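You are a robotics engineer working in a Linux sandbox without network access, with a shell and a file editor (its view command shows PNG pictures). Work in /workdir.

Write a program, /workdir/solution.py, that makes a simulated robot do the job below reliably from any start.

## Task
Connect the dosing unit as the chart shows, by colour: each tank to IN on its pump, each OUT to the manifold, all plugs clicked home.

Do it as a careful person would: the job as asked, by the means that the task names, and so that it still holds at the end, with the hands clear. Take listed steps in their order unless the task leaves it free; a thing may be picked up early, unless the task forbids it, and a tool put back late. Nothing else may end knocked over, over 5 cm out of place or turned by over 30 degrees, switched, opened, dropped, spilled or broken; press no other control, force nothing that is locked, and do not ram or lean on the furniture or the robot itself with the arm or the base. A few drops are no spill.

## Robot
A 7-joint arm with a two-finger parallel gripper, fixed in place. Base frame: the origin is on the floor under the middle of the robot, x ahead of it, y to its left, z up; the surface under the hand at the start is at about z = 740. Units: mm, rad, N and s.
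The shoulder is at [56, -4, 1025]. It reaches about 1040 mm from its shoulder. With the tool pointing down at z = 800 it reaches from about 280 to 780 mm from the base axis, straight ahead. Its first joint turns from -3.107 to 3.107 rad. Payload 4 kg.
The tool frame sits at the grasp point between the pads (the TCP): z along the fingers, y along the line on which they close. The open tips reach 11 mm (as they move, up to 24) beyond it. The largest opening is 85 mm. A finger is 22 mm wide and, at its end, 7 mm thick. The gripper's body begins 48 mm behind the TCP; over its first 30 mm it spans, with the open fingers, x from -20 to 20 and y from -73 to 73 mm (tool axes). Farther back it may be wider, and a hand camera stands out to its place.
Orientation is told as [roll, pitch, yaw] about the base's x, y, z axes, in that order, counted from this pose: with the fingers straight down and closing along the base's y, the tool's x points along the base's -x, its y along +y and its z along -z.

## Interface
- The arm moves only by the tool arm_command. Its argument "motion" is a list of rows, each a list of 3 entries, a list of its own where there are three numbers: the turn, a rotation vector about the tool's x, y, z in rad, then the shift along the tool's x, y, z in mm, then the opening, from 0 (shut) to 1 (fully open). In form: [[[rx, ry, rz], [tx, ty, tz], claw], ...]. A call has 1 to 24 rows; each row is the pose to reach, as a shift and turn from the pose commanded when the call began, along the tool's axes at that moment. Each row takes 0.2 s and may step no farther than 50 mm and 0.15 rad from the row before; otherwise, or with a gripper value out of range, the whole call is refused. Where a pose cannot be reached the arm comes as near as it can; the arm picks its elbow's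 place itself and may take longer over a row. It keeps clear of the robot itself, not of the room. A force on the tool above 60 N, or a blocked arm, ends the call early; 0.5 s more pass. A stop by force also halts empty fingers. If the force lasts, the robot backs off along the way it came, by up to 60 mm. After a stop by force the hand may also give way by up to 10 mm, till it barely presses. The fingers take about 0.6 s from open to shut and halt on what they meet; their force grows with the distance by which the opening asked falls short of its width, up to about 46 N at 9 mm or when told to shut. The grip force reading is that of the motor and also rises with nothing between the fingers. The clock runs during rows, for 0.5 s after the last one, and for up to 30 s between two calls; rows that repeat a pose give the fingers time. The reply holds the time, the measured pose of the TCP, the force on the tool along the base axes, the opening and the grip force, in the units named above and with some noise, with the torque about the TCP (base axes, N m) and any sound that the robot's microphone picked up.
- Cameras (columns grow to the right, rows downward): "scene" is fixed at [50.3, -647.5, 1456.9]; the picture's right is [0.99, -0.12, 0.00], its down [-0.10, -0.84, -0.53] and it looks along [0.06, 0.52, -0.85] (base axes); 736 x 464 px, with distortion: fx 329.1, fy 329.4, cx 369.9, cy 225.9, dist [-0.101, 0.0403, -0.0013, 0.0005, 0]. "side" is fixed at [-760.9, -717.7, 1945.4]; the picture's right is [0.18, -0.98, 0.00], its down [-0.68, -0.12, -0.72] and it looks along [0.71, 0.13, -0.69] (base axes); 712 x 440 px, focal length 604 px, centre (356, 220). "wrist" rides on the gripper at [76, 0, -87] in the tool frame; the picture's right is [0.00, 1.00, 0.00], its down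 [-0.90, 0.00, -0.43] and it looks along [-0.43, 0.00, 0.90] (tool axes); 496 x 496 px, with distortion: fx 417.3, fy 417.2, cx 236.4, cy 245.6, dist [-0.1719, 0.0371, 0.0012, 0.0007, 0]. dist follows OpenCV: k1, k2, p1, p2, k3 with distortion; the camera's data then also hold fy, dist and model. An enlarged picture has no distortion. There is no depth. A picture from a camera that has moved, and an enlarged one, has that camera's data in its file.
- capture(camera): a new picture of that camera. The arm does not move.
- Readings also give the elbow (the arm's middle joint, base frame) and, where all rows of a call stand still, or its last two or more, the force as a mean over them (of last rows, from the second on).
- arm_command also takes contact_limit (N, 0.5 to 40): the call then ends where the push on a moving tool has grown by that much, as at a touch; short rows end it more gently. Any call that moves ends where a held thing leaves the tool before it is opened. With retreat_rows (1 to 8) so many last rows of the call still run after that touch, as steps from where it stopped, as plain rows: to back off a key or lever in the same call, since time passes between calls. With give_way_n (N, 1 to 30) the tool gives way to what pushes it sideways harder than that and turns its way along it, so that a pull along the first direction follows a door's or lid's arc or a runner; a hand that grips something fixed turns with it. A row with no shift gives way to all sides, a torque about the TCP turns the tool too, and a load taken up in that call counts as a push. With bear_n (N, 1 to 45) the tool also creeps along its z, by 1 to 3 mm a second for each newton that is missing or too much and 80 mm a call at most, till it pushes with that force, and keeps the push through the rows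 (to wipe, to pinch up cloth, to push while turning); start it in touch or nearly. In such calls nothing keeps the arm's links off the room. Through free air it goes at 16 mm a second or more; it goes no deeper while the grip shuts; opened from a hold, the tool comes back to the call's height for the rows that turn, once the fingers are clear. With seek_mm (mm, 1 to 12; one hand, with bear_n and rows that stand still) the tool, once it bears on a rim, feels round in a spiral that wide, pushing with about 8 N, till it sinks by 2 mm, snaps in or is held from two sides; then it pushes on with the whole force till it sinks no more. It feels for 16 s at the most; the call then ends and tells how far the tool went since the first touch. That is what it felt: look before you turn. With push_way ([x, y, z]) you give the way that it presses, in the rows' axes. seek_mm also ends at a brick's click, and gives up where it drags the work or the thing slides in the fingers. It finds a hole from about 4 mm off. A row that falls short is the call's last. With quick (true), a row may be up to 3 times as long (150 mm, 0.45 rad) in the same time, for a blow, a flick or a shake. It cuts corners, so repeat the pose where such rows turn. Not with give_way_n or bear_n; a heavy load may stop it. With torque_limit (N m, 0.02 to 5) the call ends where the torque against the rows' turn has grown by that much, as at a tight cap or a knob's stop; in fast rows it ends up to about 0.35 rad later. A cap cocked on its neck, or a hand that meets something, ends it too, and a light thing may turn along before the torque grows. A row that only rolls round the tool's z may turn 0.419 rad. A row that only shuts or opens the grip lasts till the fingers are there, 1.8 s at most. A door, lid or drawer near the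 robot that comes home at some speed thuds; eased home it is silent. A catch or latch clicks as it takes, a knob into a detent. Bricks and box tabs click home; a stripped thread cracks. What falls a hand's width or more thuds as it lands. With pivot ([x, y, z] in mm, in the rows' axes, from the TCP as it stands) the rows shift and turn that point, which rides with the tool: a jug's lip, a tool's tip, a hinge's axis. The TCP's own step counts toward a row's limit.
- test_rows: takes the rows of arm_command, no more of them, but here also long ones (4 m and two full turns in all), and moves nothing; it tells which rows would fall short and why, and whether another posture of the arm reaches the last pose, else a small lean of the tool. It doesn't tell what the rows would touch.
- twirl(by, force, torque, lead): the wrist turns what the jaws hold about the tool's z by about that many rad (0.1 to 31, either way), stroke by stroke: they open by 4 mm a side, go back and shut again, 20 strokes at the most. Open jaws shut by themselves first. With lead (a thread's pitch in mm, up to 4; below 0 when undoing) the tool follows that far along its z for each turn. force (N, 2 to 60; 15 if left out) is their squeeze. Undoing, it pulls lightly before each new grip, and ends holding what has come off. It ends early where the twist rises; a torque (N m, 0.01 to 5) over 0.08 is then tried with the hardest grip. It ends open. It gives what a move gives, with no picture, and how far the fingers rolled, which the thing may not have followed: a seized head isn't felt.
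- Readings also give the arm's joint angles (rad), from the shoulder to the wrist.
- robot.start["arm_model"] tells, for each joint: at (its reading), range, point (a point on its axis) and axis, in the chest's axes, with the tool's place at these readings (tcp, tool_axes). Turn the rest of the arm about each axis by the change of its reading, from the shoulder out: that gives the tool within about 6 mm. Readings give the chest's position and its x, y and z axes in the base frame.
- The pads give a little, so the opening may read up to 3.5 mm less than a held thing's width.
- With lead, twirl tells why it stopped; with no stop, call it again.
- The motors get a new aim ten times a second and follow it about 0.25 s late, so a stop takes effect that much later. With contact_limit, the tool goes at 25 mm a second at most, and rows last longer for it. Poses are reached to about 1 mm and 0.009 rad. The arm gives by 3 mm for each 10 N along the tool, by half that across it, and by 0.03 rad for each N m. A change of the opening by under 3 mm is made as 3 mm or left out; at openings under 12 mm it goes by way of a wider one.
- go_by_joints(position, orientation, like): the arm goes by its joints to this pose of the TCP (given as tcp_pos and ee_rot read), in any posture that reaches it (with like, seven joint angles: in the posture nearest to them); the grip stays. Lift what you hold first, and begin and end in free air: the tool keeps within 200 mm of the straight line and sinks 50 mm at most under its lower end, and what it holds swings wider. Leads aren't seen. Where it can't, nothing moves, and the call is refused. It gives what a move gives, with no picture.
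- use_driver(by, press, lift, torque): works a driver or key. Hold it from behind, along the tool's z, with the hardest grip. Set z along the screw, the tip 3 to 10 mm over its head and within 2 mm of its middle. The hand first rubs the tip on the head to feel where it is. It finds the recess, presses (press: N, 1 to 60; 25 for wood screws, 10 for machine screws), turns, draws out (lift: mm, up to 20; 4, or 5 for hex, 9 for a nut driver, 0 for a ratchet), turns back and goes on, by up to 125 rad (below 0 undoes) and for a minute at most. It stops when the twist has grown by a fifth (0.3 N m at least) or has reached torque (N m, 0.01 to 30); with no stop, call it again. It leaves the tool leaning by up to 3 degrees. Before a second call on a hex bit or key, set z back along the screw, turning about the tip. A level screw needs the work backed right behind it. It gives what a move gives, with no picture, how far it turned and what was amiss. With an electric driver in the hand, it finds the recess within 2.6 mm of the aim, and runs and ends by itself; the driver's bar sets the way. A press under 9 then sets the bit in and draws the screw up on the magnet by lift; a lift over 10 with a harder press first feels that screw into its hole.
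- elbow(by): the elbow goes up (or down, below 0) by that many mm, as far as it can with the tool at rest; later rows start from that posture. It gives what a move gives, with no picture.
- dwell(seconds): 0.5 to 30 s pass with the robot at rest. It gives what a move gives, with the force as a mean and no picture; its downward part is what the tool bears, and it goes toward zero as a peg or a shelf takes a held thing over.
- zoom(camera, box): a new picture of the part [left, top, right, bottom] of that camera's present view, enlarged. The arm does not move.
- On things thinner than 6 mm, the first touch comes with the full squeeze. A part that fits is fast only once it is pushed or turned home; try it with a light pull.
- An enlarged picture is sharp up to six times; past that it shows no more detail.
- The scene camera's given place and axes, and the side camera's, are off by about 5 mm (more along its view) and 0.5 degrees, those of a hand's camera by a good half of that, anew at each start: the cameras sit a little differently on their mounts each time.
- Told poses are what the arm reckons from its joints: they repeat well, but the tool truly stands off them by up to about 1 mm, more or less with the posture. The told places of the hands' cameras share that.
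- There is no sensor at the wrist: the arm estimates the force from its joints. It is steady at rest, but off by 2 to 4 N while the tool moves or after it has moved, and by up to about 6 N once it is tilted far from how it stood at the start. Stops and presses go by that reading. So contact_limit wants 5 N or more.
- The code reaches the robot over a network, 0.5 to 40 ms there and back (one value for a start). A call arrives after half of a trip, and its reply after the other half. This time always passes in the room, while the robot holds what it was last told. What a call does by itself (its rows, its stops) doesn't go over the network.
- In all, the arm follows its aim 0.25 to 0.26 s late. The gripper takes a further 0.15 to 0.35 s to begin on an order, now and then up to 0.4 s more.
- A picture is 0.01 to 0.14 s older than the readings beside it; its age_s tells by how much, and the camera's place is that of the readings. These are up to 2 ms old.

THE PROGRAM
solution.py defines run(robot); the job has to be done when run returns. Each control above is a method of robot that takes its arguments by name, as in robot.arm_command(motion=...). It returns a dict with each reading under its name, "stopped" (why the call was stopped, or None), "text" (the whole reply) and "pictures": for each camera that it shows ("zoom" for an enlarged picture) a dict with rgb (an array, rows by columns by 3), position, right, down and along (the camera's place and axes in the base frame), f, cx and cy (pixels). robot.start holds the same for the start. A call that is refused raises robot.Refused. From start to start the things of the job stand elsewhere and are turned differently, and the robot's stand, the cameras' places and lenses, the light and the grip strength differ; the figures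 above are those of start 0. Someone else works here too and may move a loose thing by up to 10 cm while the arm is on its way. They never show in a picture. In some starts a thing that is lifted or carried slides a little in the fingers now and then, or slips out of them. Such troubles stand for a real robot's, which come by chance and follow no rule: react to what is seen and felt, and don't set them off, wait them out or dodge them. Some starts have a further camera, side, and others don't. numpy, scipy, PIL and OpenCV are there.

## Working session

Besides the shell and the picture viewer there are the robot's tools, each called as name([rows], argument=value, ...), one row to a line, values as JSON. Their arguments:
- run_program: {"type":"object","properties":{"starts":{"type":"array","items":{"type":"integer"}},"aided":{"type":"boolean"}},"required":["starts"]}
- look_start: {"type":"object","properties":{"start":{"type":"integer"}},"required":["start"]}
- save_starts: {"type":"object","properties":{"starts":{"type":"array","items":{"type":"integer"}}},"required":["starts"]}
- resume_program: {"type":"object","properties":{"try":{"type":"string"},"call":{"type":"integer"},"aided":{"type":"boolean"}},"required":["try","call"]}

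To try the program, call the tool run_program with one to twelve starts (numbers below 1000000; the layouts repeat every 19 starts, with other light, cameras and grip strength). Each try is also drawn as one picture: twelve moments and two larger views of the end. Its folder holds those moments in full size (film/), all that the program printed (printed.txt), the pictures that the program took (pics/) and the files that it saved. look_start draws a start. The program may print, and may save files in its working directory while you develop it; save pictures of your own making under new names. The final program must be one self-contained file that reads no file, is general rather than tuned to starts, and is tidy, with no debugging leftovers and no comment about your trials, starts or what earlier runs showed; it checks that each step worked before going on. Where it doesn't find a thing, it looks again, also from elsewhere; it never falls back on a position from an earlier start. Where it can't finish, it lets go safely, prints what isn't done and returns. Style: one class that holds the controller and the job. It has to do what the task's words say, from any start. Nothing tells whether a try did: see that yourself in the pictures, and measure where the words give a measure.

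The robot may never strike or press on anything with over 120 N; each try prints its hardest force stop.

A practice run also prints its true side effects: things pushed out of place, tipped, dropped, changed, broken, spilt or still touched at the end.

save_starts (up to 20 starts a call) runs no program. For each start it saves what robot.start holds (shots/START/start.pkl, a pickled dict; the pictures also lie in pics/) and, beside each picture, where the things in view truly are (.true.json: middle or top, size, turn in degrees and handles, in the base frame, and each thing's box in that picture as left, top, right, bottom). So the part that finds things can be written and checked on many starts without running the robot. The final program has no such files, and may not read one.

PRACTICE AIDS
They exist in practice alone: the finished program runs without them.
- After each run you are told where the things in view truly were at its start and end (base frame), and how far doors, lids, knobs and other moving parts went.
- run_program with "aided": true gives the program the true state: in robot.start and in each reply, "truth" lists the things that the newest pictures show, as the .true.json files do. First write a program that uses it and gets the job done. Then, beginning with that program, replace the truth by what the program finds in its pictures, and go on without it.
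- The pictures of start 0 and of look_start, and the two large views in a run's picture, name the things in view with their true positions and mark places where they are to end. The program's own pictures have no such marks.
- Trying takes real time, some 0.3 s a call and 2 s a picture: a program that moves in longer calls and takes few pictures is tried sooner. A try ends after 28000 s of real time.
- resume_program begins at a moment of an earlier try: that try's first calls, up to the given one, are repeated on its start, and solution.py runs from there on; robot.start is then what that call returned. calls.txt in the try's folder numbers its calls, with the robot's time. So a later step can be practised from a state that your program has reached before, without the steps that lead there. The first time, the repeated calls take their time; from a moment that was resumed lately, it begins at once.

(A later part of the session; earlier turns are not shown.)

```bash
cd /workdir; cat src/a_head.py src/b_arm.py
```

```text
"""Connects the six hoses of the dosing unit, by colour: tank to IN, OUT to the manifold.

All seeing is done with the wrist camera. Lengths are in mm, angles in rad, points in the base
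frame. "Unit coordinates" are (along the row of sockets, out from their face, up from the bench).
"""
import heapq
from contextlib import suppress
from dataclasses import dataclass, replace

import cv2
import numpy as np
from scipy.ndimage import map_coordinates
from scipy.optimize import least_squares
from scipy.spatial.distance import cdist
from scipy.spatial.transform import Rotation

UP = np.array([0.0, 0.0, 1.0])
DOWN_POSE = np.diag([-1.0, 1.0, -1.0])
FULL_OPENING = 85.0
SWIVELS = np.radians(np.arange(-60.0, 61.0, 5.0))
STAND_POLE = np.array([-58.0, 165.0])
# The range of joints 2 to 4 within which the arm is drawn in and high.
RAISED_ARM = ([0.15, -0.5, 0.6], [0.6, 0.5, 1.4])
# How the arm yields: its joints (rad per N mm), the tool along its axes (mm per N) and about them.
JOINT_GIVE, TOOL_GIVE, TWIST_GIVE = 1e-6, (0.2, 0.2, 0.3), 2.5e-5

COLOURS = ("yellow", "blue", "green")
HUES = np.array([53.0, 215.0, 122.0], np.float32)
HUE_WIDTHS = np.array([20.0, 28.0, 40.0], np.float32)
SATURATIONS = np.array([0.82, 0.75, 0.68], np.float32)

ROLES = ("tank", "IN", "OUT", "manifold")
BENCH_GUESS = 740.0
# How far the bench reaches out from the unit's face, and beyond its last sockets.
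BENCH_DEPTH, BENCH_BEYOND = 345.0, 300.0
SOCKET_HEIGHT = 45.0
RING_RADII = (7.2, 12.2)

# A plug is a coloured barrel with a nipple ahead of it and a white collar behind it.
BARREL_RADIUS, BARREL_HALF = 8.0, 14.0
NIPPLE_LENGTH, COLLAR_LENGTH, COLLAR_RADIUS = 14.0, 10.0, 5.4
PLUG_LENGTH = NIPPLE_LENGTH + 2 * BARREL_HALF + COLLAR_LENGTH
HOSE_RADIUS, HOSE_LENGTH = 3.0, 402.0
# A hose rests in a U of this width, up to so much wider once laid; held by its middle, it hangs this far.
HOSE_WIDTH, SPLAY, HANGING_LENGTH = 90.0, 1.3, 225.0
TRACE_STEP = 5.0

# A plug is taken with the hand leaning, so that the hand later stays clear of the unit. The
# fingers' lowest corner then lies behind and under the barrel's middle.
LEAN, GRIP_BACK, GRIP_LOW = np.radians(32.0), 11.0, 7.3
FINGER_HALF, FINGER_THICKNESS = 11.0, 7.0
BARREL_OPENING, HOSE_OPENING, RELEASE_OPENING = 23.0, 16.0, 32.0
CARRY_HEIGHT, APPROACH_HEIGHT = 82.0, 75.0
PUSH_FORCES = (10, 15, 20, 25, 30, 35, 40, 45)
# A plug that stands out by less than the first is home; by more than the second, it is not in the bore.
SEAT_TOLERANCE, RIM_DEPTH = 2.8, 8.0
ROCKING = np.array([0.04, 0.0, 0.02])

# Hoses wait in slanting lanes on the bench: where the first begins, their width and their slant.
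FIRST_LANE, LANE_WIDTH, LANE_SLANT = 50.0, 176.0, 0.5
MOST_STEPS, MOST_FAILURES = 110, 10

# The map of the bench, in unit coordinates: its corner, its size in cells, and a cell's width.
MAP_CORNER, MAP_SHAPE, MAP_CELL = np.array([-300.0, 0.0]), (250, 660), 2.0


class Trouble(Exception):
    """A step did not work out; the job can go on from a fresh look."""


@dataclass(eq=False)
class Socket:
    colour: int
    role: str
    place: np.ndarray
    filled: bool = False
    home: bool = False
    presses: int = 0
    partner: "Socket" = None

    def __str__(self):
        return f"{COLOURS[self.colour]} {self.role}"


@dataclass(eq=False)
class Plug:
    colour: int
    centre: np.ndarray
    axis: np.ndarray
    score: float = 0.0
    hose: np.ndarray = None
    covered: np.ndarray = None
    mate: object = None

    @property
    def yaw(self):
        return np.arctan2(self.axis[1], self.axis[0])

    @property
    def tail(self):
        return self.centre - (BARREL_HALF + COLLAR_LENGTH) * self.axis


@dataclass(eq=False)
class Link:
    """Two sockets to be joined, the side of the unit that they lie toward (-1 or 1), the bounds of
    their hose's lane, and the pose in which its inner plug waits there."""
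    inner: Socket
    outer: Socket
    side: float
    lane: tuple
    berth: Plug
    moves: int = 0
    misses: int = 0

    @property
    def ends_in(self):
        return self.inner.filled + self.outer.filled


@dataclass(eq=False)
class Hold:
    """A place to hold a hose or its plug, so far along the hose behind the plug's collar."""
    point: np.ndarray
    yaw: float
    length: float
    width: float
    drawback: float


@dataclass(eq=False)
class Grip:
    place: np.ndarray
    axes: np.ndarray
    opening: float
    width: float


def unit(v):
    return v / np.maximum(np.linalg.norm(v, axis=-1, keepdims=True), 1e-9)


def wrap(angle):
    return (angle + np.pi) % (2 * np.pi) - np.pi


def heading(yaw, pitch=0.0):
    return np.stack([np.cos(yaw) * np.cos(pitch), np.sin(yaw) * np.cos(pitch),
                     np.sin(pitch) + 0 * yaw], -1)


def turn(axis, angle):
    """Rotation matrices about x, y or z (axis 0, 1 or 2)."""
    angle = np.asarray(angle, float)
    i, j = (axis + 1) % 3, (axis + 2) % 3
    m = np.zeros(angle.shape + (3, 3))
    m[..., axis, axis] = 1
    m[..., i, i] = m[..., j, j] = np.cos(angle)
    m[..., j, i] = np.sin(angle)
    m[..., i, j] = -np.sin(angle)
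    return m


def hand_axes(yaw, lean):
    """Tool axes with the fingers leaning from straight down toward yaw, the camera behind."""
    return turn(2, yaw) @ turn(1, -lean) @ DOWN_POSE


def resting_hose(lengths, side):
    """Points of a hose in its resting shape, so far along it from its first plug, and its heading
    there toward that plug. The plug lies at the origin along x, the other on its right for side 1."""
    radius = HOSE_WIDTH / 2
    leg = (HOSE_LENGTH - np.pi * radius) / 2
    angles = np.clip((lengths - leg) / radius, 0, np.pi)
    back = np.minimum(np.minimum(lengths, HOSE_LENGTH - lengths), leg) + radius * np.sin(angles)
    return (np.column_stack([-back - BARREL_HALF - COLLAR_LENGTH, side * radius * (np.cos(angles) - 1), 0 * back]),
            side * angles)


def bend(points):
    """The angle by which a line of points turns to the left from its start to its end."""
    legs = np.diff(points, axis=0)
    return wrap(np.diff(np.arctan2(legs[:, 1], legs[:, 0]))).sum()


def loop_at(hose):
    """How far behind its first plug's tip a traced hose crosses itself; 0 if it does not."""
    plugs = np.arange(TRACE_STEP, PLUG_LENGTH, TRACE_STEP)[:, None]
    line = np.vstack([hose[0] + plugs[::-1] * unit(hose[0] - hose[2]), hose,
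                      hose[-1] + plugs * unit(hose[-1] - hose[-3])])
    return TRACE_STEP * (np.flatnonzero(np.triu(cdist(line, line) < 2 * HOSE_RADIUS, 20).any(1)).max(initial=-1) + 1)


def tethered(point, anchor, length):
    """The point, brought in toward the anchor as far as a hose of this length demands."""
    rise = min(point[2] - anchor[2], 0.85 * length)
    flat = (point - anchor) * [1, 1, 0]
    return anchor + rise * UP + unit(flat) * min(np.linalg.norm(flat), np.sqrt(length ** 2 - rise ** 2))


def sample(image, pixels):
    """Values of a one-channel image at (column, row) places; 0 outside it."""
    return map_coordinates(image, [pixels[..., 1], pixels[..., 0]], order=1)


class DosingJob:
    """Controller and job."""

    def __init__(self, robot):
        self.robot = robot
        self.state = robot.start
        self.aim = self.pose()
        self.opening = FULL_OPENING
        self.sounds = []
        self.bench = BENCH_GUESS
        self.sockets = []
        self.origin = self.unit_axes = self.inward = self.facing = self.middle = None
        self.camera_error = np.zeros(6)
        self.setbacks = []
        self.doubtful = []
        self.links = []
        self.expected = []
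        self.checked = False
        self.random = np.random.default_rng(0)
        self.read_arm_model()
        self.read_camera()

    # ------------------------------------------------------------------ kinematics

    def read_arm_model(self):
        """Brings the arm's joint axes to the base frame, with all joints at zero."""
        model = self.state["arm_model"]
        chest = np.array(self.state["chest axes"]).T
        origin = np.array(self.state["chest position"])
        self.low, self.high = np.array(model["range"]).T
        self.pivots = np.array(model["point"]) @ chest.T + origin
        self.axes = unit(np.array(model["axis"]) @ chest.T)
        self.home = chest @ model["tcp"] + origin, chest @ np.array(model["tool_axes"]).T
        place, axes, self.pivots, self.axes = self.forward(-np.array(model["at"]))
        self.home = place, axes
        self.shoulder = np.append(self.pivots[0, :2], self.pivots[1, 2])
        self.lengths = np.diff([*self.pivots[1::2, 2], place[2]])

    def forward(self, joints):
        """TCP, tool axes, and a point and the direction of each joint's axis."""
        rotation, shift, points, axes = np.eye(3), np.zeros(3), [], []
        for point, axis, angle in zip(self.pivots, self.axes, joints):
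            points.append(rotation @ point + shift)
            axes.append(rotation @ axis)
            step = cv2.Rodrigues(axis * angle)[0]
            shift = shift + rotation @ (point - step @ point)
            rotation = rotation @ step
        return (rotation @ self.home[0] + shift, rotation @ self.home[1],
                np.array(points), np.array(axes))

    def postures(self, place, axes):
        """Joint angles for each elbow swivel and both wrist flips, and what each costs."""
        upper, fore, hand = self.lengths
        reach = place - hand * axes[:, 2] - self.shoulder
        span = np.linalg.norm(reach)
        ahead = reach / span
        left = unit(np.cross(UP, ahead))
        along = (upper ** 2 - fore ** 2 + span ** 2) / (2 * span)
        out = np.sqrt(max(upper ** 2 - along ** 2, 1.0))
        elbow = along * ahead + out * (np.outer(np.cos(SWIVELS), np.cross(ahead, left))
                                       + np.outer(np.sin(SWIVELS), left))
        q1, q2 = np.arctan2(elbow[:, 1], elbow[:, 0]), np.arccos(unit(elbow)[:, 2])
        frame = turn(2, q1) @ turn(1, q2)
        forearm = np.einsum("nji,nj->ni", frame, unit(reach - elbow))
        q3 = -np.arctan2(forearm[:, 1], forearm[:, 0])
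        q4 = np.arccos(np.clip(forearm[:, 2], -1, 1))
        frame = frame @ turn(2, -q3) @ turn(1, q4)
        wrist = frame.transpose(0, 2, 1) @ axes @ self.home[1].T
        q5 = -np.arctan2(wrist[:, 1, 2], wrist[:, 0, 2])
        q6 = np.arccos(np.clip(wrist[:, 2, 2], -1, 1))
        q7 = -np.arctan2(wrist[:, 2, 1], -wrist[:, 2, 0])
        joints = wrap(np.vstack([np.stack([q1, q2, q3, q4, q5, q6, q7], 1),
                                 np.stack([q1, q2, q3, q4, q5 + np.pi, -q6, q7 + np.pi], 1)]))
        margin = np.minimum(joints - self.low, self.high - joints) * [1, 1, 1, 4, 1, 1, 1]
        kink = np.abs(joints[:, 5])
        elbow = np.tile(elbow + self.shoulder, (2, 1))
        pole = np.linalg.norm(elbow[:, :2] - STAND_POLE, axis=1)
        cost = (1.5 * np.tile(SWIVELS, 2) ** 2 + 8 * (np.maximum(0, 0.5 - margin) ** 2).sum(1)
                + 8 * np.maximum(0, 0.6 - kink) ** 2 + 6 * np.maximum(0, 0.35 - joints[:, 1]) ** 2
                + (np.maximum(0, 220 - pole) / 60) ** 2)
        cost[(margin.min(1) < 0.14) | (kink < 0.2) | (joints[:, 1] < 0.1) | (pole < 150)
             | (elbow[:, 2] < self.bench + 380) | (span > upper + fore - 12)] = np.inf
        return joints, cost

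    @staticmethod
    def between(start, end):
        """Poses at small steps on the straight way from start to end, without the first."""
        twist = Rotation.from_matrix(start[1].T @ end[1]).as_rotvec()
        shift = end[0] - start[0]
        count = int(max(np.linalg.norm(shift) / 50, np.linalg.norm(twist) / 0.25)) + 1
        return [(start[0] + part * shift, start[1] @ cv2.Rodrigues(part * twist)[0])
                for part in np.arange(1, count + 1) / count]

    def plan(self, poses, first=None, pull=0.0):
        """Smoothly joined postures through the poses, as (cost, joints at each pose, whole way).

        With first, the way begins in that posture; with pull, near the present one. None if no
        such way exists.
        """
        way, marks = [poses[0]], [0]
        for start, end in zip(poses, poses[1:]):
            way += self.between(start, end)
            marks.append(len(way) - 1)
        if first is None:
            joints, total = self.postures(*way[0])
            total = total + pull * np.abs(joints - self.joints()).sum(1)
        else:
            joints, total = np.array([first]), np.zeros(1)
        layers, links = [joints], []
        for pose in way[1:]:
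            joints, cost = self.postures(*pose)
            step = np.abs(joints[:, None] - layers[-1][None])
            options = total + np.where(step.max(2) < 0.8, (step ** 2).sum(2), np.inf)
            links.append(options.argmin(1))
            total = options.min(1) + cost * 3 / len(way)
            layers.append(joints)
            if not np.isfinite(total).any():
                return None
        if not np.isfinite(total).any():
            return None
        picks = [total.argmin()]
        for link in reversed(links):
            picks.append(link[picks[-1]])
        chain = [layer[pick] for layer, pick in zip(layers, reversed(picks))]
        return total.min(), [chain[mark] for mark in marks], list(zip(way, chain))

    def solve(self, place, axes, joints):
        """Polishes nearly right joint angles so that they give the pose exactly."""
        for _ in range(4):
            at, facing, points, spins = self.forward(joints)
            error = np.append((place - at) / 300, Rotation.from_matrix(axes @ facing.T).as_rotvec())
            jacobian = np.vstack([np.cross(spins, at - points).T / 300, spins.T])
            joints = joints + jacobian.T @ np.linalg.solve(
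                jacobian @ jacobian.T + 1e-4 * np.eye(6), error)
        return joints

    def stretched(self, place, axes):
        """The pose, with the fingers leaning away from the shoulder as far as the arm's reach demands."""
        hinge = unit(np.cross(place - self.shoulder, UP))
        for lean in np.arange(0.0, 1.1, 0.05):
            leaning = cv2.Rodrigues(lean * hinge)[0] @ axes
            if np.linalg.norm(place - self.lengths[2] * leaning[:, 2] - self.shoulder) < self.lengths[:2].sum() - 35:
                break
        return place, leaning

    def loaded(self, pose, point, force):
        """The pose to command so that the yielding arm stands at the given one while it exerts a
        force at a point of the tool frame."""
        place, axes = pose
        at, _, points, spins = self.forward(self.joints())
        jacobian = np.vstack([np.cross(spins, at - points).T, spins.T])
        give = JOINT_GIVE * jacobian @ jacobian.T
        give[:3, :3] += axes @ np.diag(TOOL_GIVE) @ axes.T
        give[3:, 3:] += TWIST_GIVE * np.eye(3)
        offset = give @ np.append(force, np.cross(axes @ point, force))
        return place + offset[:3], cv2.Rodrigues(offset[3:])[0] @ axes

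    # ------------------------------------------------------------------ obstacles

    @staticmethod
    def tip_length(opening):
        """How far the finger tips reach beyond the TCP."""
        return 24.0 - 57.0 + np.sqrt(57.0 ** 2 - (opening / 2 - 6.0) ** 2)

    def hand_points(self, opening):
        """Points on the surface of the hand and wrist, in the tool frame."""
        tip, gap = self.tip_length(opening), opening / 2
        sections = [(tip, 11, gap, gap + 7), (tip - 12, 11, gap, gap + 8),
                    (tip - 24, 11, gap, gap + 14), (tip - 36, 12, gap, gap + 20),
                    (tip - 46, 17, gap, gap + 26), (tip - 58, 19, 0, gap / 2 + 48),
                    (-48, 20, 0, gap / 4 + 63), (-62, 20, 0, gap / 4 + 63),
                    (-78, 20, 0, gap / 4 + 63)]
        points = [(x * wide, side * y, z) for z, wide, inner, outer in sections
                  for x in (-1, 0, 1) for side in (-1, 1) for y in np.linspace(inner, outer, 3)]
        points += [(radius * np.cos(a), radius * np.sin(a), z)
                   for z, radius in ((-80, 38), (-105, 39), (-135, 40), (-170, 45), (-220, 45),
                                     (-270, 47), (-320, 50))
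                   for a in np.arange(12) * np.pi / 6]
        for xs, wide, zs in (((-54, -38), 20, (-88, -110, -135)), ((62, 102), 17, (-75, -115)),
                             ((50, 86), 47, (-140, -190))):
            points += [(x, y, z) for x in xs for y in (-wide, 0, wide) for z in zs]
        return np.array(points, float)

    def to_unit(self, points):
        return (points - np.append(self.origin, self.bench)) @ self.unit_axes

    def from_unit(self, along, out, height):
        return np.append(self.origin, self.bench) + self.unit_axes @ [along, out, height]

    def obstacles(self):
        """The unit, the things behind it and the seated plugs, as boxes in unit coordinates."""
        at = {role: sorted(self.to_unit(s.place)[0] for s in self.sockets if s.role == role)
              for role in ROLES}
        tanks, manifold = at["tank"], at["manifold"]
        boxes = [(tanks[0] - 60, manifold[-1] + 40, 0, 0, 135),
                 (tanks[0] - 60, at["OUT"][-1] + 35, 0, 0, 220),
                 (tanks[0] - 60, tanks[-1] + 55, 9, 0, 26),
                 (tanks[0] - 60, tanks[-1] + 55, 4, 125, 155),
                 (tanks[0] - 400, tanks[0], -40, 0, 160),
                 (at["OUT"][-1], manifold[-1] + 500, -30, 0, 200),
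                 (at["IN"][-1], manifold[-1] + 500, -80, 0, 400)]
        for pair in zip(at["IN"], at["OUT"]):
            middle = np.mean(pair)
            boxes += [(middle - 36, middle + 36, 18, 80, 151), (middle - 28, middle + 28, 22, 92, 138)]
        for socket in self.sockets:
            if socket.filled:
                along = self.to_unit(socket.place)[0]
                boxes.append((along - 8, along + 8, 40, SOCKET_HEIGHT - 8, SOCKET_HEIGHT + 8))
        boxes = np.array(boxes, float)
        back = np.where(boxes[:, 3] == SOCKET_HEIGHT - 8, 0.0, -600.0)
        return np.stack([boxes[:, 0], back, boxes[:, 3]], 1), boxes[:, [1, 2, 4]]

    def clearance(self, points, boxes=None):
        """How far the nearest of the points (last but one axis) stays from any obstacle."""
        if not self.sockets:
            return (points[..., 2] - self.bench - 230).min(-1)
        low, high = boxes or self.obstacles()
        local = self.to_unit(points)[..., None, :]
        return np.maximum(low - local, local - high).max(-1).min((-1, -2))

    def hand_fits(self, place, axes, opening):
        return self.clearance(self.hand_points(opening) @ axes.T + place) > 4

    def swing_is_clear(self, start, end, floor):
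        """Whether the hand stays clear, and over the floor height, on a straight joint move."""
        shape = self.hand_points(self.opening)
        frames = [self.forward(start + part * (end - start))
                  for part in np.linspace(0, 1, int(np.abs(end - start).max() / 0.06) + 3)]
        hands = np.array([shape @ axes.T + place for place, axes, _, _ in frames])
        gaps, lows = self.clearance(hands), hands[..., 2].min(1)
        pole = min(np.linalg.norm(points[3, :2] - STAND_POLE) for _, _, points, _ in frames)
        return (gaps.min() > min(25.0, gaps[0] - 2, gaps[-1] - 2) and pole > 120
                and lows.min() > min(floor, lows[0] - 3, lows[-1] - 3))

    # ------------------------------------------------------------------ moving

    def pose(self):
        return (np.array(self.state["tcp_pos"], float),
                Rotation.from_euler("xyz", self.state["ee_rot"]).as_matrix() @ DOWN_POSE)

    def joints(self):
        return np.array(self.state["joint angles"], float)

    def take(self, reply, aim):
        """Keeps a reply, the sounds in it, and the pose that is commanded after it."""
        self.state = reply
        if reply.get("heard"):
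            self.sounds.append(str(reply["heard"]))
        reached = self.pose()
        settled = aim and not reply["stopped"] and np.linalg.norm(reached[0] - aim[0]) < 3
        self.aim = aim if settled else reached
        return reply

    def swing(self, place, axes, joints):
        """One move by the joints into the given posture. If that is refused, a long move is made
        in parts and a short one by rows."""
        angles = Rotation.from_matrix(axes @ DOWN_POSE).as_euler("xyz")
        try:
            reply = self.robot.go_by_joints(position=place.tolist(), orientation=angles.tolist(),
                                            like=joints.tolist())
        except self.robot.Refused:
            here = self.joints()
            move = self.swing if np.abs(joints - here).max() > 1.0 else lambda p, r, _: self.slide(p, r)
            for via in (here + (joints - here) / 3, here + (joints - here) * 2 / 3):
                move(*self.forward(via)[:2], via)
            move(place, axes, joints)
            reply = self.state
        if self.take(reply, (place, axes))["stopped"] or np.linalg.norm(self.pose()[0] - place) > 15:
            self.shed()
            raise Trouble(f"a move fell short: {reply['stopped']}")

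    def follow(self, way, slack):
        """Goes along a planned way in as few joint moves as keep the TCP within slack of it."""
        places = np.array([pose[0] for pose, _ in way])
        starts, legs = places[:-1], np.diff(places, axis=0)
        done = 0
        while done < len(way) - 1:
            here = self.joints()
            for goal in range(len(way) - 1, done, -1):
                pose, joints = way[goal]
                joints = self.solve(*pose, joints)
                track = np.array([self.forward(here + part * (joints - here))[0]
                                  for part in np.linspace(0.1, 0.9, 7)])[:, None] - starts
                share = np.clip((track * legs).sum(2) / ((legs ** 2).sum(1) + 1e-6), 0, 1)
                stray = np.linalg.norm(track - share[..., None] * legs, axis=2).min(1).max()
                if stray < slack and self.swing_is_clear(here, joints, self.bench + 70):
                    break
            self.swing(*pose, joints)
            done = goal

    def travel(self, place, axes, joints=None):
        """Takes the empty hand through free air to a pose, by way of high poses if need be."""
        if joints is None:
            options, cost = self.postures(place, axes)
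            if not np.isfinite(cost).any():
                raise Trouble("a pose is out of reach")
            joints = options[np.argmin(cost + 0.4 * np.abs(options - self.joints()).sum(1))]
        goal = self.solve(place, axes, joints)
        floor = self.bench + 80
        if self.swing_is_clear(self.joints(), goal, floor):
            return self.swing(place, axes, goal)
        direct = self.plan([(place, axes), self.pose()], first=joints)
        if direct and np.abs(direct[1][-1] - self.joints()).max() < 0.8:
            shape = self.hand_points(self.opening)
            gaps = self.clearance(np.array([shape @ r.T + p for (p, r), _ in direct[2]]))
            if gaps.min() > min(25.0, gaps[0] - 2, gaps[-1] - 2):
                return self.follow(direct[2][::-1], 15.0)
        ends = (self.pose(), self.joints()), ((place, axes), joints)
        climbs = [[self.climb(*end, height) or [end] for end in ends] for height in (200, 280, 360)]
        for shares in [()] + [(0.5,)] * 6 + [(0.0, 1.0), (0.25, 0.75)] * 6:
            for rise, fall in climbs:
                first, last = rise[-1][1], self.solve(*fall[-1][0], fall[-1][1])
                vias = [first + share * (last - first) for share in shares]
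                for via in vias:
                    via[1:4] = self.random.uniform(*RAISED_ARM)
                chain = [first, *vias, last]
                if all(self.swing_is_clear(a, b, floor + 40) for a, b in zip(chain, chain[1:])):
                    self.follow(rise, 20.0)
                    for via in vias:
                        self.swing(*self.forward(via)[:2], via)
                    self.swing(*fall[-1][0], last)
                    return self.follow(fall[::-1], 20.0)
        raise Trouble("found no free way for the arm")

    def climb(self, pose, joints, height):
        """A planned way from a posture up to a height over the bench, away from the unit."""
        place, axes = pose
        top = np.append(place[:2], max(place[2], self.bench + height))
        if self.sockets:
            top = top + self.unit_axes[:, 1] * max(0.0, 90 - self.to_unit(top)[1])
        upright = hand_axes(np.arctan2(-axes[0, 1], axes[1, 1]), 0.0)
        for facing in (axes, upright):
            found = self.plan([pose, (top, facing)], first=joints)
            if found:
                return found[2]
        return None

    def slide(self, place, axes=None, step=30.0, **options):
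        """A short straight move of the TCP."""
        start, facing = self.aim
        axes = facing if axes is None else axes
        shift = facing.T @ (place - start)
        twist = Rotation.from_matrix(facing.T @ axes).as_rotvec()
        count = min(24, int(max(np.linalg.norm(shift) / step, np.linalg.norm(twist) / 0.1)) + 1)
        rows = [[(twist * part).tolist(), (shift * part).tolist(), self.opening / FULL_OPENING]
                for part in np.arange(1, count + 1) / count]
        return self.take(self.robot.arm_command(motion=rows, **options), (place, axes))

    def pull(self, place, axes):
        """A slow straight move with something held, which ends if that is caught."""
        if self.slide(place, axes, step=15, contact_limit=16)["stopped"]:
            raise Trouble(f"a hose is caught or lost: {self.state['stopped']}")

    def drive(self, poses):
        """Commands the poses, one a row, however far the hand falls short of them."""
        start, facing = self.aim
        rows = [[Rotation.from_matrix(facing.T @ axes).as_rotvec().tolist(), (facing.T @ (place - start)).tolist(),
                 self.opening / FULL_OPENING] for place, axes in poses]
        if self.take(self.robot.arm_command(motion=rows), None)["stopped"]:
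            raise Trouble(f"a push stopped: {self.state['stopped']}")
        self.aim = poses[-1]

    def set_opening(self, opening):
        """Opens or shuts the fingers and gives the width that they reach."""
        self.opening = float(opening)
        return self.slide(self.aim[0])["grip_width"]

    def shed(self):
        """Lets a hose slip off that may be caught on the empty fingers: as far as there is room, the hand
        gives way to its pull and opens wide."""
        if not self.opening:
            return
        for _ in range(3):
            pull = np.array(self.state["force"])
            slack = self.aim[0] + 25 * unit(pull)
            slack[2] = max(slack[2], min(self.aim[0][2], self.bench + 85))
            if np.linalg.norm(pull) > 8 and self.hand_fits(slack, self.aim[1], self.opening):
                self.slide(slack, step=10)
        if self.hand_fits(*self.aim, FULL_OPENING):
            self.set_opening(FULL_OPENING)

    def settle(self, seconds=0.5):
        self.take(self.robot.dwell(seconds=seconds), self.aim)
```

```bash
cd /workdir; cat src/d_see.py
```

```text
    # ------------------------------------------------------------------ finding plugs and hoses

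    def shows(self, picture, points):
        """Whether the points lie in a picture that was taken with open fingers, clear of them."""
        height, width = picture["any"].shape
        column, row = np.moveaxis(self.project(picture, points), -1, 0)
        behind_finger = ((np.abs(column - picture["cx"]) > 0.26 * picture["f"])
                         & (row > picture["cy"] + 0.1 * picture["f"]))
        return (column > 2) & (column < width - 3) & (row > 2) & (row < height - 15) & ~behind_finger

    def map_points(self):
        rows, columns = np.indices(MAP_SHAPE)
        local = np.dstack([np.dstack([columns, rows]) * MAP_CELL + MAP_CORNER,
                           np.full(MAP_SHAPE, BARREL_RADIUS)])
        return local @ self.unit_axes.T + np.append(self.origin, self.bench)

    def map_cells(self, points):
        return (self.to_unit(points)[..., :2] - MAP_CORNER) / MAP_CELL

    def edge_steps(self, picture, colour, edges, outward, margin):
        """How much the colour drops across edge points; under another hose a point counts less."""
        inside = self.project(picture, edges - margin * outward)
        own = sample(picture["tint"][colour], inside)
        beyond = sample(picture["tint"][colour], self.project(picture, edges + margin * outward))
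        return own - beyond + 0.4 * (sample(picture["any"], inside) - own)

    def sight_frame(self, picture, centres, axes):
        """For plugs in a picture: the cosine between axis and line of sight, the way across the
        plug, the way from its axis to the side that faces the camera, and its axis as seen."""
        sight = unit(centres - self.camera(picture)[0])
        side = unit(np.cross(axes, sight))
        return ((axes * sight).sum(1)[:, None, None], side[:, None], np.cross(axes, side)[:, None],
                np.cross(sight, side)[:, None])

    def outline_match(self, picture, colour, centres, axes, margin):
        """How well barrels of these poses match a picture: colour inside, none outside."""
        slant, side, top, ahead = self.sight_frame(picture, centres, axes)
        centres, axes = centres[:, None], axes[:, None]
        lengths = np.linspace(-0.8, 0.8, 6)[:, None] * BARREL_HALF
        across = np.array([-0.85, -0.75, -0.45, 0.0, 0.45, 0.75, 0.85])[:, None]
        bulge = np.sqrt(1 - across ** 2)
        edges, outward, weights = [], [], []
        for sign in (-1, 1):
            edges += [centres + lengths * axes + sign * BARREL_RADIUS * side,
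                      centres + sign * BARREL_HALF * axes
                      + BARREL_RADIUS * (across * side + sign * np.sign(slant) * bulge * top)]
            outward += [sign * side + 0 * lengths,
                        unit(np.abs(slant) * across * side + sign * bulge * ahead)]
            hidden = (sign * slant[:, 0] < -0.25) & (np.abs(across.T) < 0.7)
            weights += [np.ones((len(centres), len(lengths))), np.where(hidden, 0.0, 0.8)]
        edges, outward, weights = (np.concatenate(v, 1) for v in (edges, outward, weights))
        return (self.edge_steps(picture, colour, edges, outward, margin) * weights).sum(1) / weights.sum(1)

    def rear_match(self, picture, colour, centres, axes, margin, front=True):
        """How well plugs of these poses match a close picture from behind: at the foot of the
        collar, the end of the hose and, with front, the barrel's far rim."""
        slant, side, top, ahead = self.sight_frame(picture, centres, axes)
        arcs = [(-BARREL_HALF, COLLAR_RADIUS, -1, np.linspace(-1.45, 1.45, 13)),
                (-BARREL_HALF - COLLAR_LENGTH, HOSE_RADIUS, 1, np.linspace(-0.9, 0.9, 7)),
                (BARREL_HALF - 0.5, BARREL_RADIUS - 0.1, 1, np.linspace(-0.8, 0.8, 9))]
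        edges, outward = [], []
        for length, radius, sign, angles in arcs[:2 + front]:
            across, bulge = np.sin(angles)[:, None], np.cos(angles)[:, None]
            edges.append((centres + length * axes)[:, None] + radius * (across * side + bulge * top))
            outward.append(sign * unit(slant * across * side + bulge * ahead))
        return self.edge_steps(picture, colour, np.concatenate(edges, 1), np.concatenate(outward, 1),
                               margin).mean(1)

    @staticmethod
    def maximise(score, start, spread, rounds=9, count=160):
        """Random search that narrows in on the best values. The score function gets rows of values
        and how far the search is (0 to 1)."""
        random = np.random.default_rng(0)
        middle, shape = np.array(start, float), np.diag(np.square(spread, dtype=float))
        for progress in np.linspace(0, 1, rounds):
            trials = np.vstack([middle, random.multivariate_normal(middle, shape, count)])
            best = trials[np.argsort(-score(trials, progress))[:count // 8]]
            shape = 0.7 * (best - middle).T @ (best - middle) / len(best) + 0.15 * shape
            middle = best.mean(0)
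        return middle

    def fit_plug(self, plug, pictures, reach):
        """The plug's pose that best fits the pictures. From one picture it is taken to lie flat;
        two also give its height and pitch. Its score is that of the worse picture."""
        free = float(len(pictures) > 1)

        def matches(values, margin):
            axes = heading(values[:, 3], values[:, 4])
            return np.array([self.outline_match(picture, plug.colour, values[:, :3], axes, margin)
                             for picture in pictures])

        values = self.maximise(
            lambda v, progress: (matches(v, 2.4 - 1.4 * progress).mean(0) - 0.3 * v[:, 4] ** 2
                                 - 0.05 * np.maximum(0, self.bench + BARREL_RADIUS - 2 - v[:, 2])),
            [*plug.centre, plug.yaw, 0.0], [reach, reach, 4 * free, 0.15, 0.1 * free], rounds=10)
        return replace(plug, centre=values[:3], axis=heading(values[3], values[4]),
                       score=matches(values[None], 3.0).min())

    def find_plugs(self, picture):
        """The loose plugs that a picture from above shows whole. A thick spot of colour may be two."""
        points = self.map_points()
        pixels, shown = self.project(picture, points).astype(np.float32), self.shows(picture, points)
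        shifts = np.array([(x, y, 0) for x in range(-10, 11, 2) for y in range(-10, 11, 2)], float)
        yaws = np.tile(np.arange(18) * np.pi / 18, len(shifts))
        shifts = np.repeat(shifts, 18, axis=0)
        plugs = []
        for colour, tint in enumerate(picture["tint"]):
            thick = cv2.GaussianBlur(cv2.remap(tint, pixels, None, cv2.INTER_LINEAR), (0, 0), 5 / MAP_CELL)
            for spot in points[shown & (thick > 0.45) & (thick == cv2.dilate(thick, np.ones((7, 7))))]:
                match = self.outline_match(picture, colour, spot + shifts, heading(yaws), 2.2)
                for _ in range(5):
                    best = match.argmax()
                    if match[best] < 0.36:
                        break
                    plug = self.fit_plug(Plug(colour, spot + shifts[best], heading(yaws[best])), [picture], 1.5)
                    plug = self.confirm(picture, plug)
                    apart = np.linalg.norm(shifts - shifts[best], axis=1)
                    match[apart < 12 if plug else (apart < 9) & (np.cos(2 * (yaws - yaws[best])) > 0.5)] = 0
                    plugs += [plug] if plug else []
        return self.distinct(sorted(plugs, key=lambda plug: -plug.score))

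    def confirm(self, picture, barrel):
        """The loose plug that a barrel belongs to, with its hose behind it. None if it is no such plug."""
        tint = picture["tint"][barrel.colour]

        def hose_behind(plug):
            root = plug.tail - np.outer([1.5, 2.5, 3.5], plug.axis)
            return self.trace(picture, plug, 12)[-1][2].max() + 6 * sample(tint, self.project(picture, root)).mean()

        seated = np.array([self.on_bench(picture, self.seated_plug(s).centre) for s in self.sockets if s.filled])
        around = barrel.centre + 36 * heading(barrel.yaw + np.array([-0.3, 0.3, np.pi - 0.3, np.pi + 0.3]))
        necks = barrel.centre + np.array([along * barrel.axis + across * np.cross(UP, barrel.axis)
                                          for along in (-19, 19) for across in (-7, -3.5, 0, 3.5, 7)])
        if (barrel.score < 0.53 or not self.shows(picture, around).all() or self.to_unit(barrel.centre)[1] < 4
                or sample(tint, self.project(picture, necks)).mean() > 0.29
                or (cdist(seated.reshape(-1, 3), [barrel.centre]) < 14).any()):
            return None
        plug = max(barrel, replace(barrel, axis=-barrel.axis), key=hose_behind)
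        return plug if hose_behind(plug) > 1 else None

    @staticmethod
    def distinct(plugs):
        """The plugs without those that repeat an earlier one."""
        return [plug for i, plug in enumerate(plugs)
                if all(np.linalg.norm(plug.centre - other.centre) > 13 or other.colour != plug.colour
                       for other in plugs[:i])]

    def on_bench(self, picture, point, height=BARREL_RADIUS):
        """Where a raised point seems to lie in a picture, were it this high over the bench."""
        eye = self.camera(picture)[0]
        return eye + (point - eye) * (self.bench + height - eye[2]) / (point[2] - eye[2])

    def trace(self, picture, plug, steps):
        """Beam search along a plug's hose. For each step it gives the places, headings and scores
        of the best tracks, and for each track the one of the step before that it goes on from."""
        turns = np.linspace(-0.32, 0.32, 11)
        places = (self.on_bench(picture, plug.tail, HOSE_RADIUS + 1)
                  + np.outer([-2, 0, 2], np.cross(UP, plug.axis)))
        yaws, scores, bends = np.full(3, plug.yaw + np.pi), np.zeros(3), np.zeros(3)
        layers = [(places, yaws, scores, np.arange(3))]
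        for _ in range(steps):
            parents = np.repeat(np.arange(len(yaws)), len(turns))
            change = np.tile(turns, len(yaws))
            yaws = yaws[parents] + change
            places = places[parents] + TRACE_STEP * heading(yaws)
            probes = places[:, None] + heading(yaws + np.pi / 2)[:, None] * [[-1.6], [0], [1.6]]
            pixels = self.project(picture, probes)
            own = sample(picture["tint"][plug.colour], pixels).mean(1)
            other = sample(picture["any"], pixels).mean(1) - own
            gain = np.minimum(2.8 * own + 1.6 * other - 1.0, 0.6 + 0.6 * own)
            gain = np.where(self.shows(picture, places), gain, -0.1)
            scores = scores[parents] + gain - 3 * change ** 2 - 4 * (change - bends[parents]) ** 2
            order = np.argsort(-scores)[:1500]
            cells = np.round(np.column_stack([places[order, :2] / 2.5, yaws[order] / 0.13]))
            keep = order[np.sort(np.unique(cells @ [1e8, 1e4, 1], return_index=True)[1])[:260]]
            places, yaws, scores, bends = places[keep], yaws[keep], scores[keep], change[keep]
            layers.append((places, yaws, scores, parents[keep]))
        return layers

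    @staticmethod
    def track(layers, index=None):
        """The points of one track of a beam search, by default the best one."""
        index = layers[-1][2].argmax() if index is None else index
        points = []
        for places, _, _, parents in reversed(layers):
            points.append(places[index])
            index = parents[index]
        return np.array(points[::-1])

    def seated_plug(self, socket, gap=0.0):
        """The plug in a socket, standing out from its home by a gap. One that is barely in droops."""
        axis = heading(self.facing + 0 * gap, np.interp(gap, [7, 11], [0, 0.15]))
        return Plug(socket.colour, socket.place - (BARREL_HALF + np.expand_dims(gap, -1)) * axis, axis)

    def joins(self, picture, plug, ends):
        """For each end that the plug's hose can be followed to: (score, plug, end, hose)."""
        layers = self.trace(picture, plug, int(HOSE_LENGTH / TRACE_STEP) + 8)
        found = []
        for end in ends:
            other = self.seated_plug(end) if isinstance(end, Socket) else end
            tail = self.on_bench(picture, other.tail, HOSE_RADIUS + 1)
            best = (-np.inf, 0, 0)
            for step in range(len(layers) - 20, len(layers)):
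                places, yaws, scores, _ = layers[step]
                total = (scores - (np.linalg.norm(places - tail, axis=1) / 3) ** 2
                         - 6 * wrap(yaws - other.yaw) ** 2) / step
                total -= ((step * TRACE_STEP - HOSE_LENGTH) / 70) ** 2
                best = max(best, (total.max(), step, total.argmax()))
            if best[0] > 0.25:
                found.append((best[0], plug, end, self.track(layers[:best[1] + 1], best[2])))
        return found

    def tie(self, plug, end, hose, picture):
        """Notes a plug's hose, where other hoses cover it, and the plug or socket at its end."""
        pixels = self.project(picture, hose)
        covered = hose[sample(picture["any"], pixels) > sample(picture["tint"][plug.colour], pixels) + 0.3]
        plug.mate, plug.hose, plug.covered = end, hose, covered
        if isinstance(end, Plug):
            end.mate, end.hose, end.covered = plug, hose[::-1], covered

    def open_ends(self, plugs):
        """The plugs, and the sockets of half connected hoses, whose other end is not known yet."""
        return ([s for s in self.sockets if s.filled and not s.partner.filled and all(p.mate is not s for p in plugs)]
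                + [plug for plug in plugs if plug.mate is None])

    def pair_up(self, plugs, pictures):
        """Pairs the ends between which a hose can be followed."""
        ends = self.open_ends(plugs)
        found = [(*join, picture) for plug in plugs for picture in pictures if self.shows(picture, plug.tail)
                 for join in self.joins(picture, plug, [e for e in ends if e is not plug and e.colour == plug.colour])]
        for _, plug, end, hose, picture in sorted(found, key=lambda join: -join[0]):
            if {plug, end} <= set(self.open_ends(plugs)):
                self.tie(plug, end, hose, picture)

    def pair_rest(self, plugs, pictures):
        """Follows the hoses from the ends that are left. Where no plug was found at the far end of
        one, it adds a plug there."""
        traces = []
        for end in self.open_ends(plugs):
            start = self.seated_plug(end) if isinstance(end, Socket) else end
            for picture in pictures:
                if self.shows(picture, start.tail):
                    layers = self.trace(picture, start, int(HOSE_LENGTH / TRACE_STEP))
                    traces.append((layers[-1][2].max(), end, self.track(layers)[::-1], picture))
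        for _, end, hose, picture in sorted(traces, key=lambda trace: -trace[0]):
            if end in self.open_ends(plugs):
                axis = unit(hose[0] - hose[4])
                guess = Plug(end.colour, hose[0] + (BARREL_HALF + COLLAR_LENGTH) * axis + 4 * UP, axis)
                near = [p for p in plugs if p.colour == end.colour and p.mate is None and p is not end
                        and np.linalg.norm(p.centre - guess.centre) < 120]
                plugs += [] if near else [guess]
                self.tie(min(near or [guess], key=lambda p: np.linalg.norm(p.centre - guess.centre)), end, hose, picture)

    def look_down(self, target, distance, high=0.1):
        """A picture from as nearly straight above the target as the arm can take."""
        return self.look_at(target, [(2 * abs(side) + 4 * slope + 6 * (1 - share), self.facing + side,
                                      slope, share * distance, high)
                                     for side in (0, -0.3, 0.3, -0.7, 0.7)
                                     for slope in (0.0, 0.12, 0.24, 0.36, 0.5, 0.65, 0.8)
                                     for share in (1, 0.9, 0.8)])

    def survey(self, enough, first=None):
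        """Views the bench from one place after another till enough of the loose plugs are seen. It
        begins over a given point, else where plugs are expected, and ends over the bends of hoses that
        could not be followed. Gives the plugs and pictures."""
        stations = [self.from_unit(self.middle + offset, 170, 0) for offset in (-450, -225, 0, 225, 450)]
        if first is not None:
            first = self.from_unit(self.to_unit(first)[0], 170, 0)
            stations = [first] + sorted(stations, key=lambda station: np.linalg.norm(station - first))[:3]
        else:
            here = self.to_unit(self.pose()[0])[0]
            wanted = {cdist([place], stations).argmin() for place in self.expected}
            order = sorted(range(len(stations)), reverse=bool(here > self.middle))
            stations = [stations[i] for i in sorted(order, key=lambda i: i not in wanted)]
        sightings, plugs, pictures = [], [], []
        for station in stations + [None, None]:
            if station is None:
                bends = [plug.centre - 160 * plug.axis for plug in plugs if plug.mate is None]
                along = self.to_unit(self.random.choice(bends or stations))[0] + self.random.uniform(-60, 60)
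                station = self.from_unit(along, self.random.uniform(200 if bends else 100, 260), 0)
            try:
                picture = self.look_down(station, 500, 0.2)
            except Trouble:
                continue
            pictures.append(picture)
            eye = self.camera(picture)[0]
            sightings += [(np.linalg.norm(plug.centre[:2] - eye[:2]), plug) for plug in self.find_plugs(picture)]
            plugs = [replace(plug) for plug in
                     self.distinct([plug for _, plug in sorted(sightings, key=lambda seen: seen[0])])]
            self.pair_up(plugs, pictures)
            plugs = [plug for plug in plugs if plug.mate is not None or not any(
                other.mate is not None and other.colour == plug.colour and cdist([plug.centre], other.hose).min() < 9
                for other in plugs)]
            if enough(plugs):
                break
        self.pair_rest(plugs, pictures)
        if first is None:
            self.expected = [plug.hose.mean(0) for plug in plugs]
        return plugs, pictures

    def inspect(self, plug):
        """Looks at a plug from straight above; gives it anew, the other plugs and the picture. A plug
        that is not seen again is looked for anew once; after that it is taken to be hidden."""
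        picture = self.look_down(plug.centre, 330)
        plugs = self.find_plugs(picture)
        same = min((p for p in plugs if p.colour == plug.colour and p.axis @ plug.axis > 0.7),
                   key=lambda p: np.linalg.norm(p.centre - plug.centre), default=None)
        if same is None or np.linalg.norm(same.centre - plug.centre) > 30:
            if plug.score > 0 and not self.reluctance(plug.centre):
                self.setbacks.append(plug.centre)
                raise Trouble("a plug is no longer where it was seen")
            same = replace(plug, score=0.0)
        return (replace(plug, centre=same.centre, axis=same.axis, score=same.score),
                [other for other in plugs if other is not same], picture)

    def present_camera(self):
        place, axes = self.pose()
        return dict(self.lens, position=place + axes @ self.mount,
                    **{name: axes @ way for name, way in self.camera_axes.items()})

    def zoom_on(self, point, reach):
        """An enlarged picture of what lies within reach of a point."""
        camera = self.present_camera()
        half = self.lens["f"] * reach / np.linalg.norm(point - camera["position"])
        middle = np.clip(self.project(camera, point), half, self.picture_size - half)
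        return self.look([int(edge) for edge in (*(middle - half), *(middle + half))])

    def seat_gap(self, socket):
        """How far the plug in a socket stands out from its home; None where none is seen. The
        camera has to look from behind the plug."""
        picture = self.zoom_on(socket.place - 28 * self.inward, 32)
        gaps = np.arange(-2.0, NIPPLE_LENGTH, 0.2)
        plugs = self.seated_plug(socket, gaps)
        match = np.max([self.rear_match(picture, socket.colour, plugs.centre + shift * self.unit_axes[:, 0],
                                        plugs.axis, 0.8, front=False) for shift in np.arange(-1.5, 1.6, 0.5)], axis=0)
        return float(np.median(gaps[match > match.max() - 0.08])) if match.max() > 0.4 else None
```

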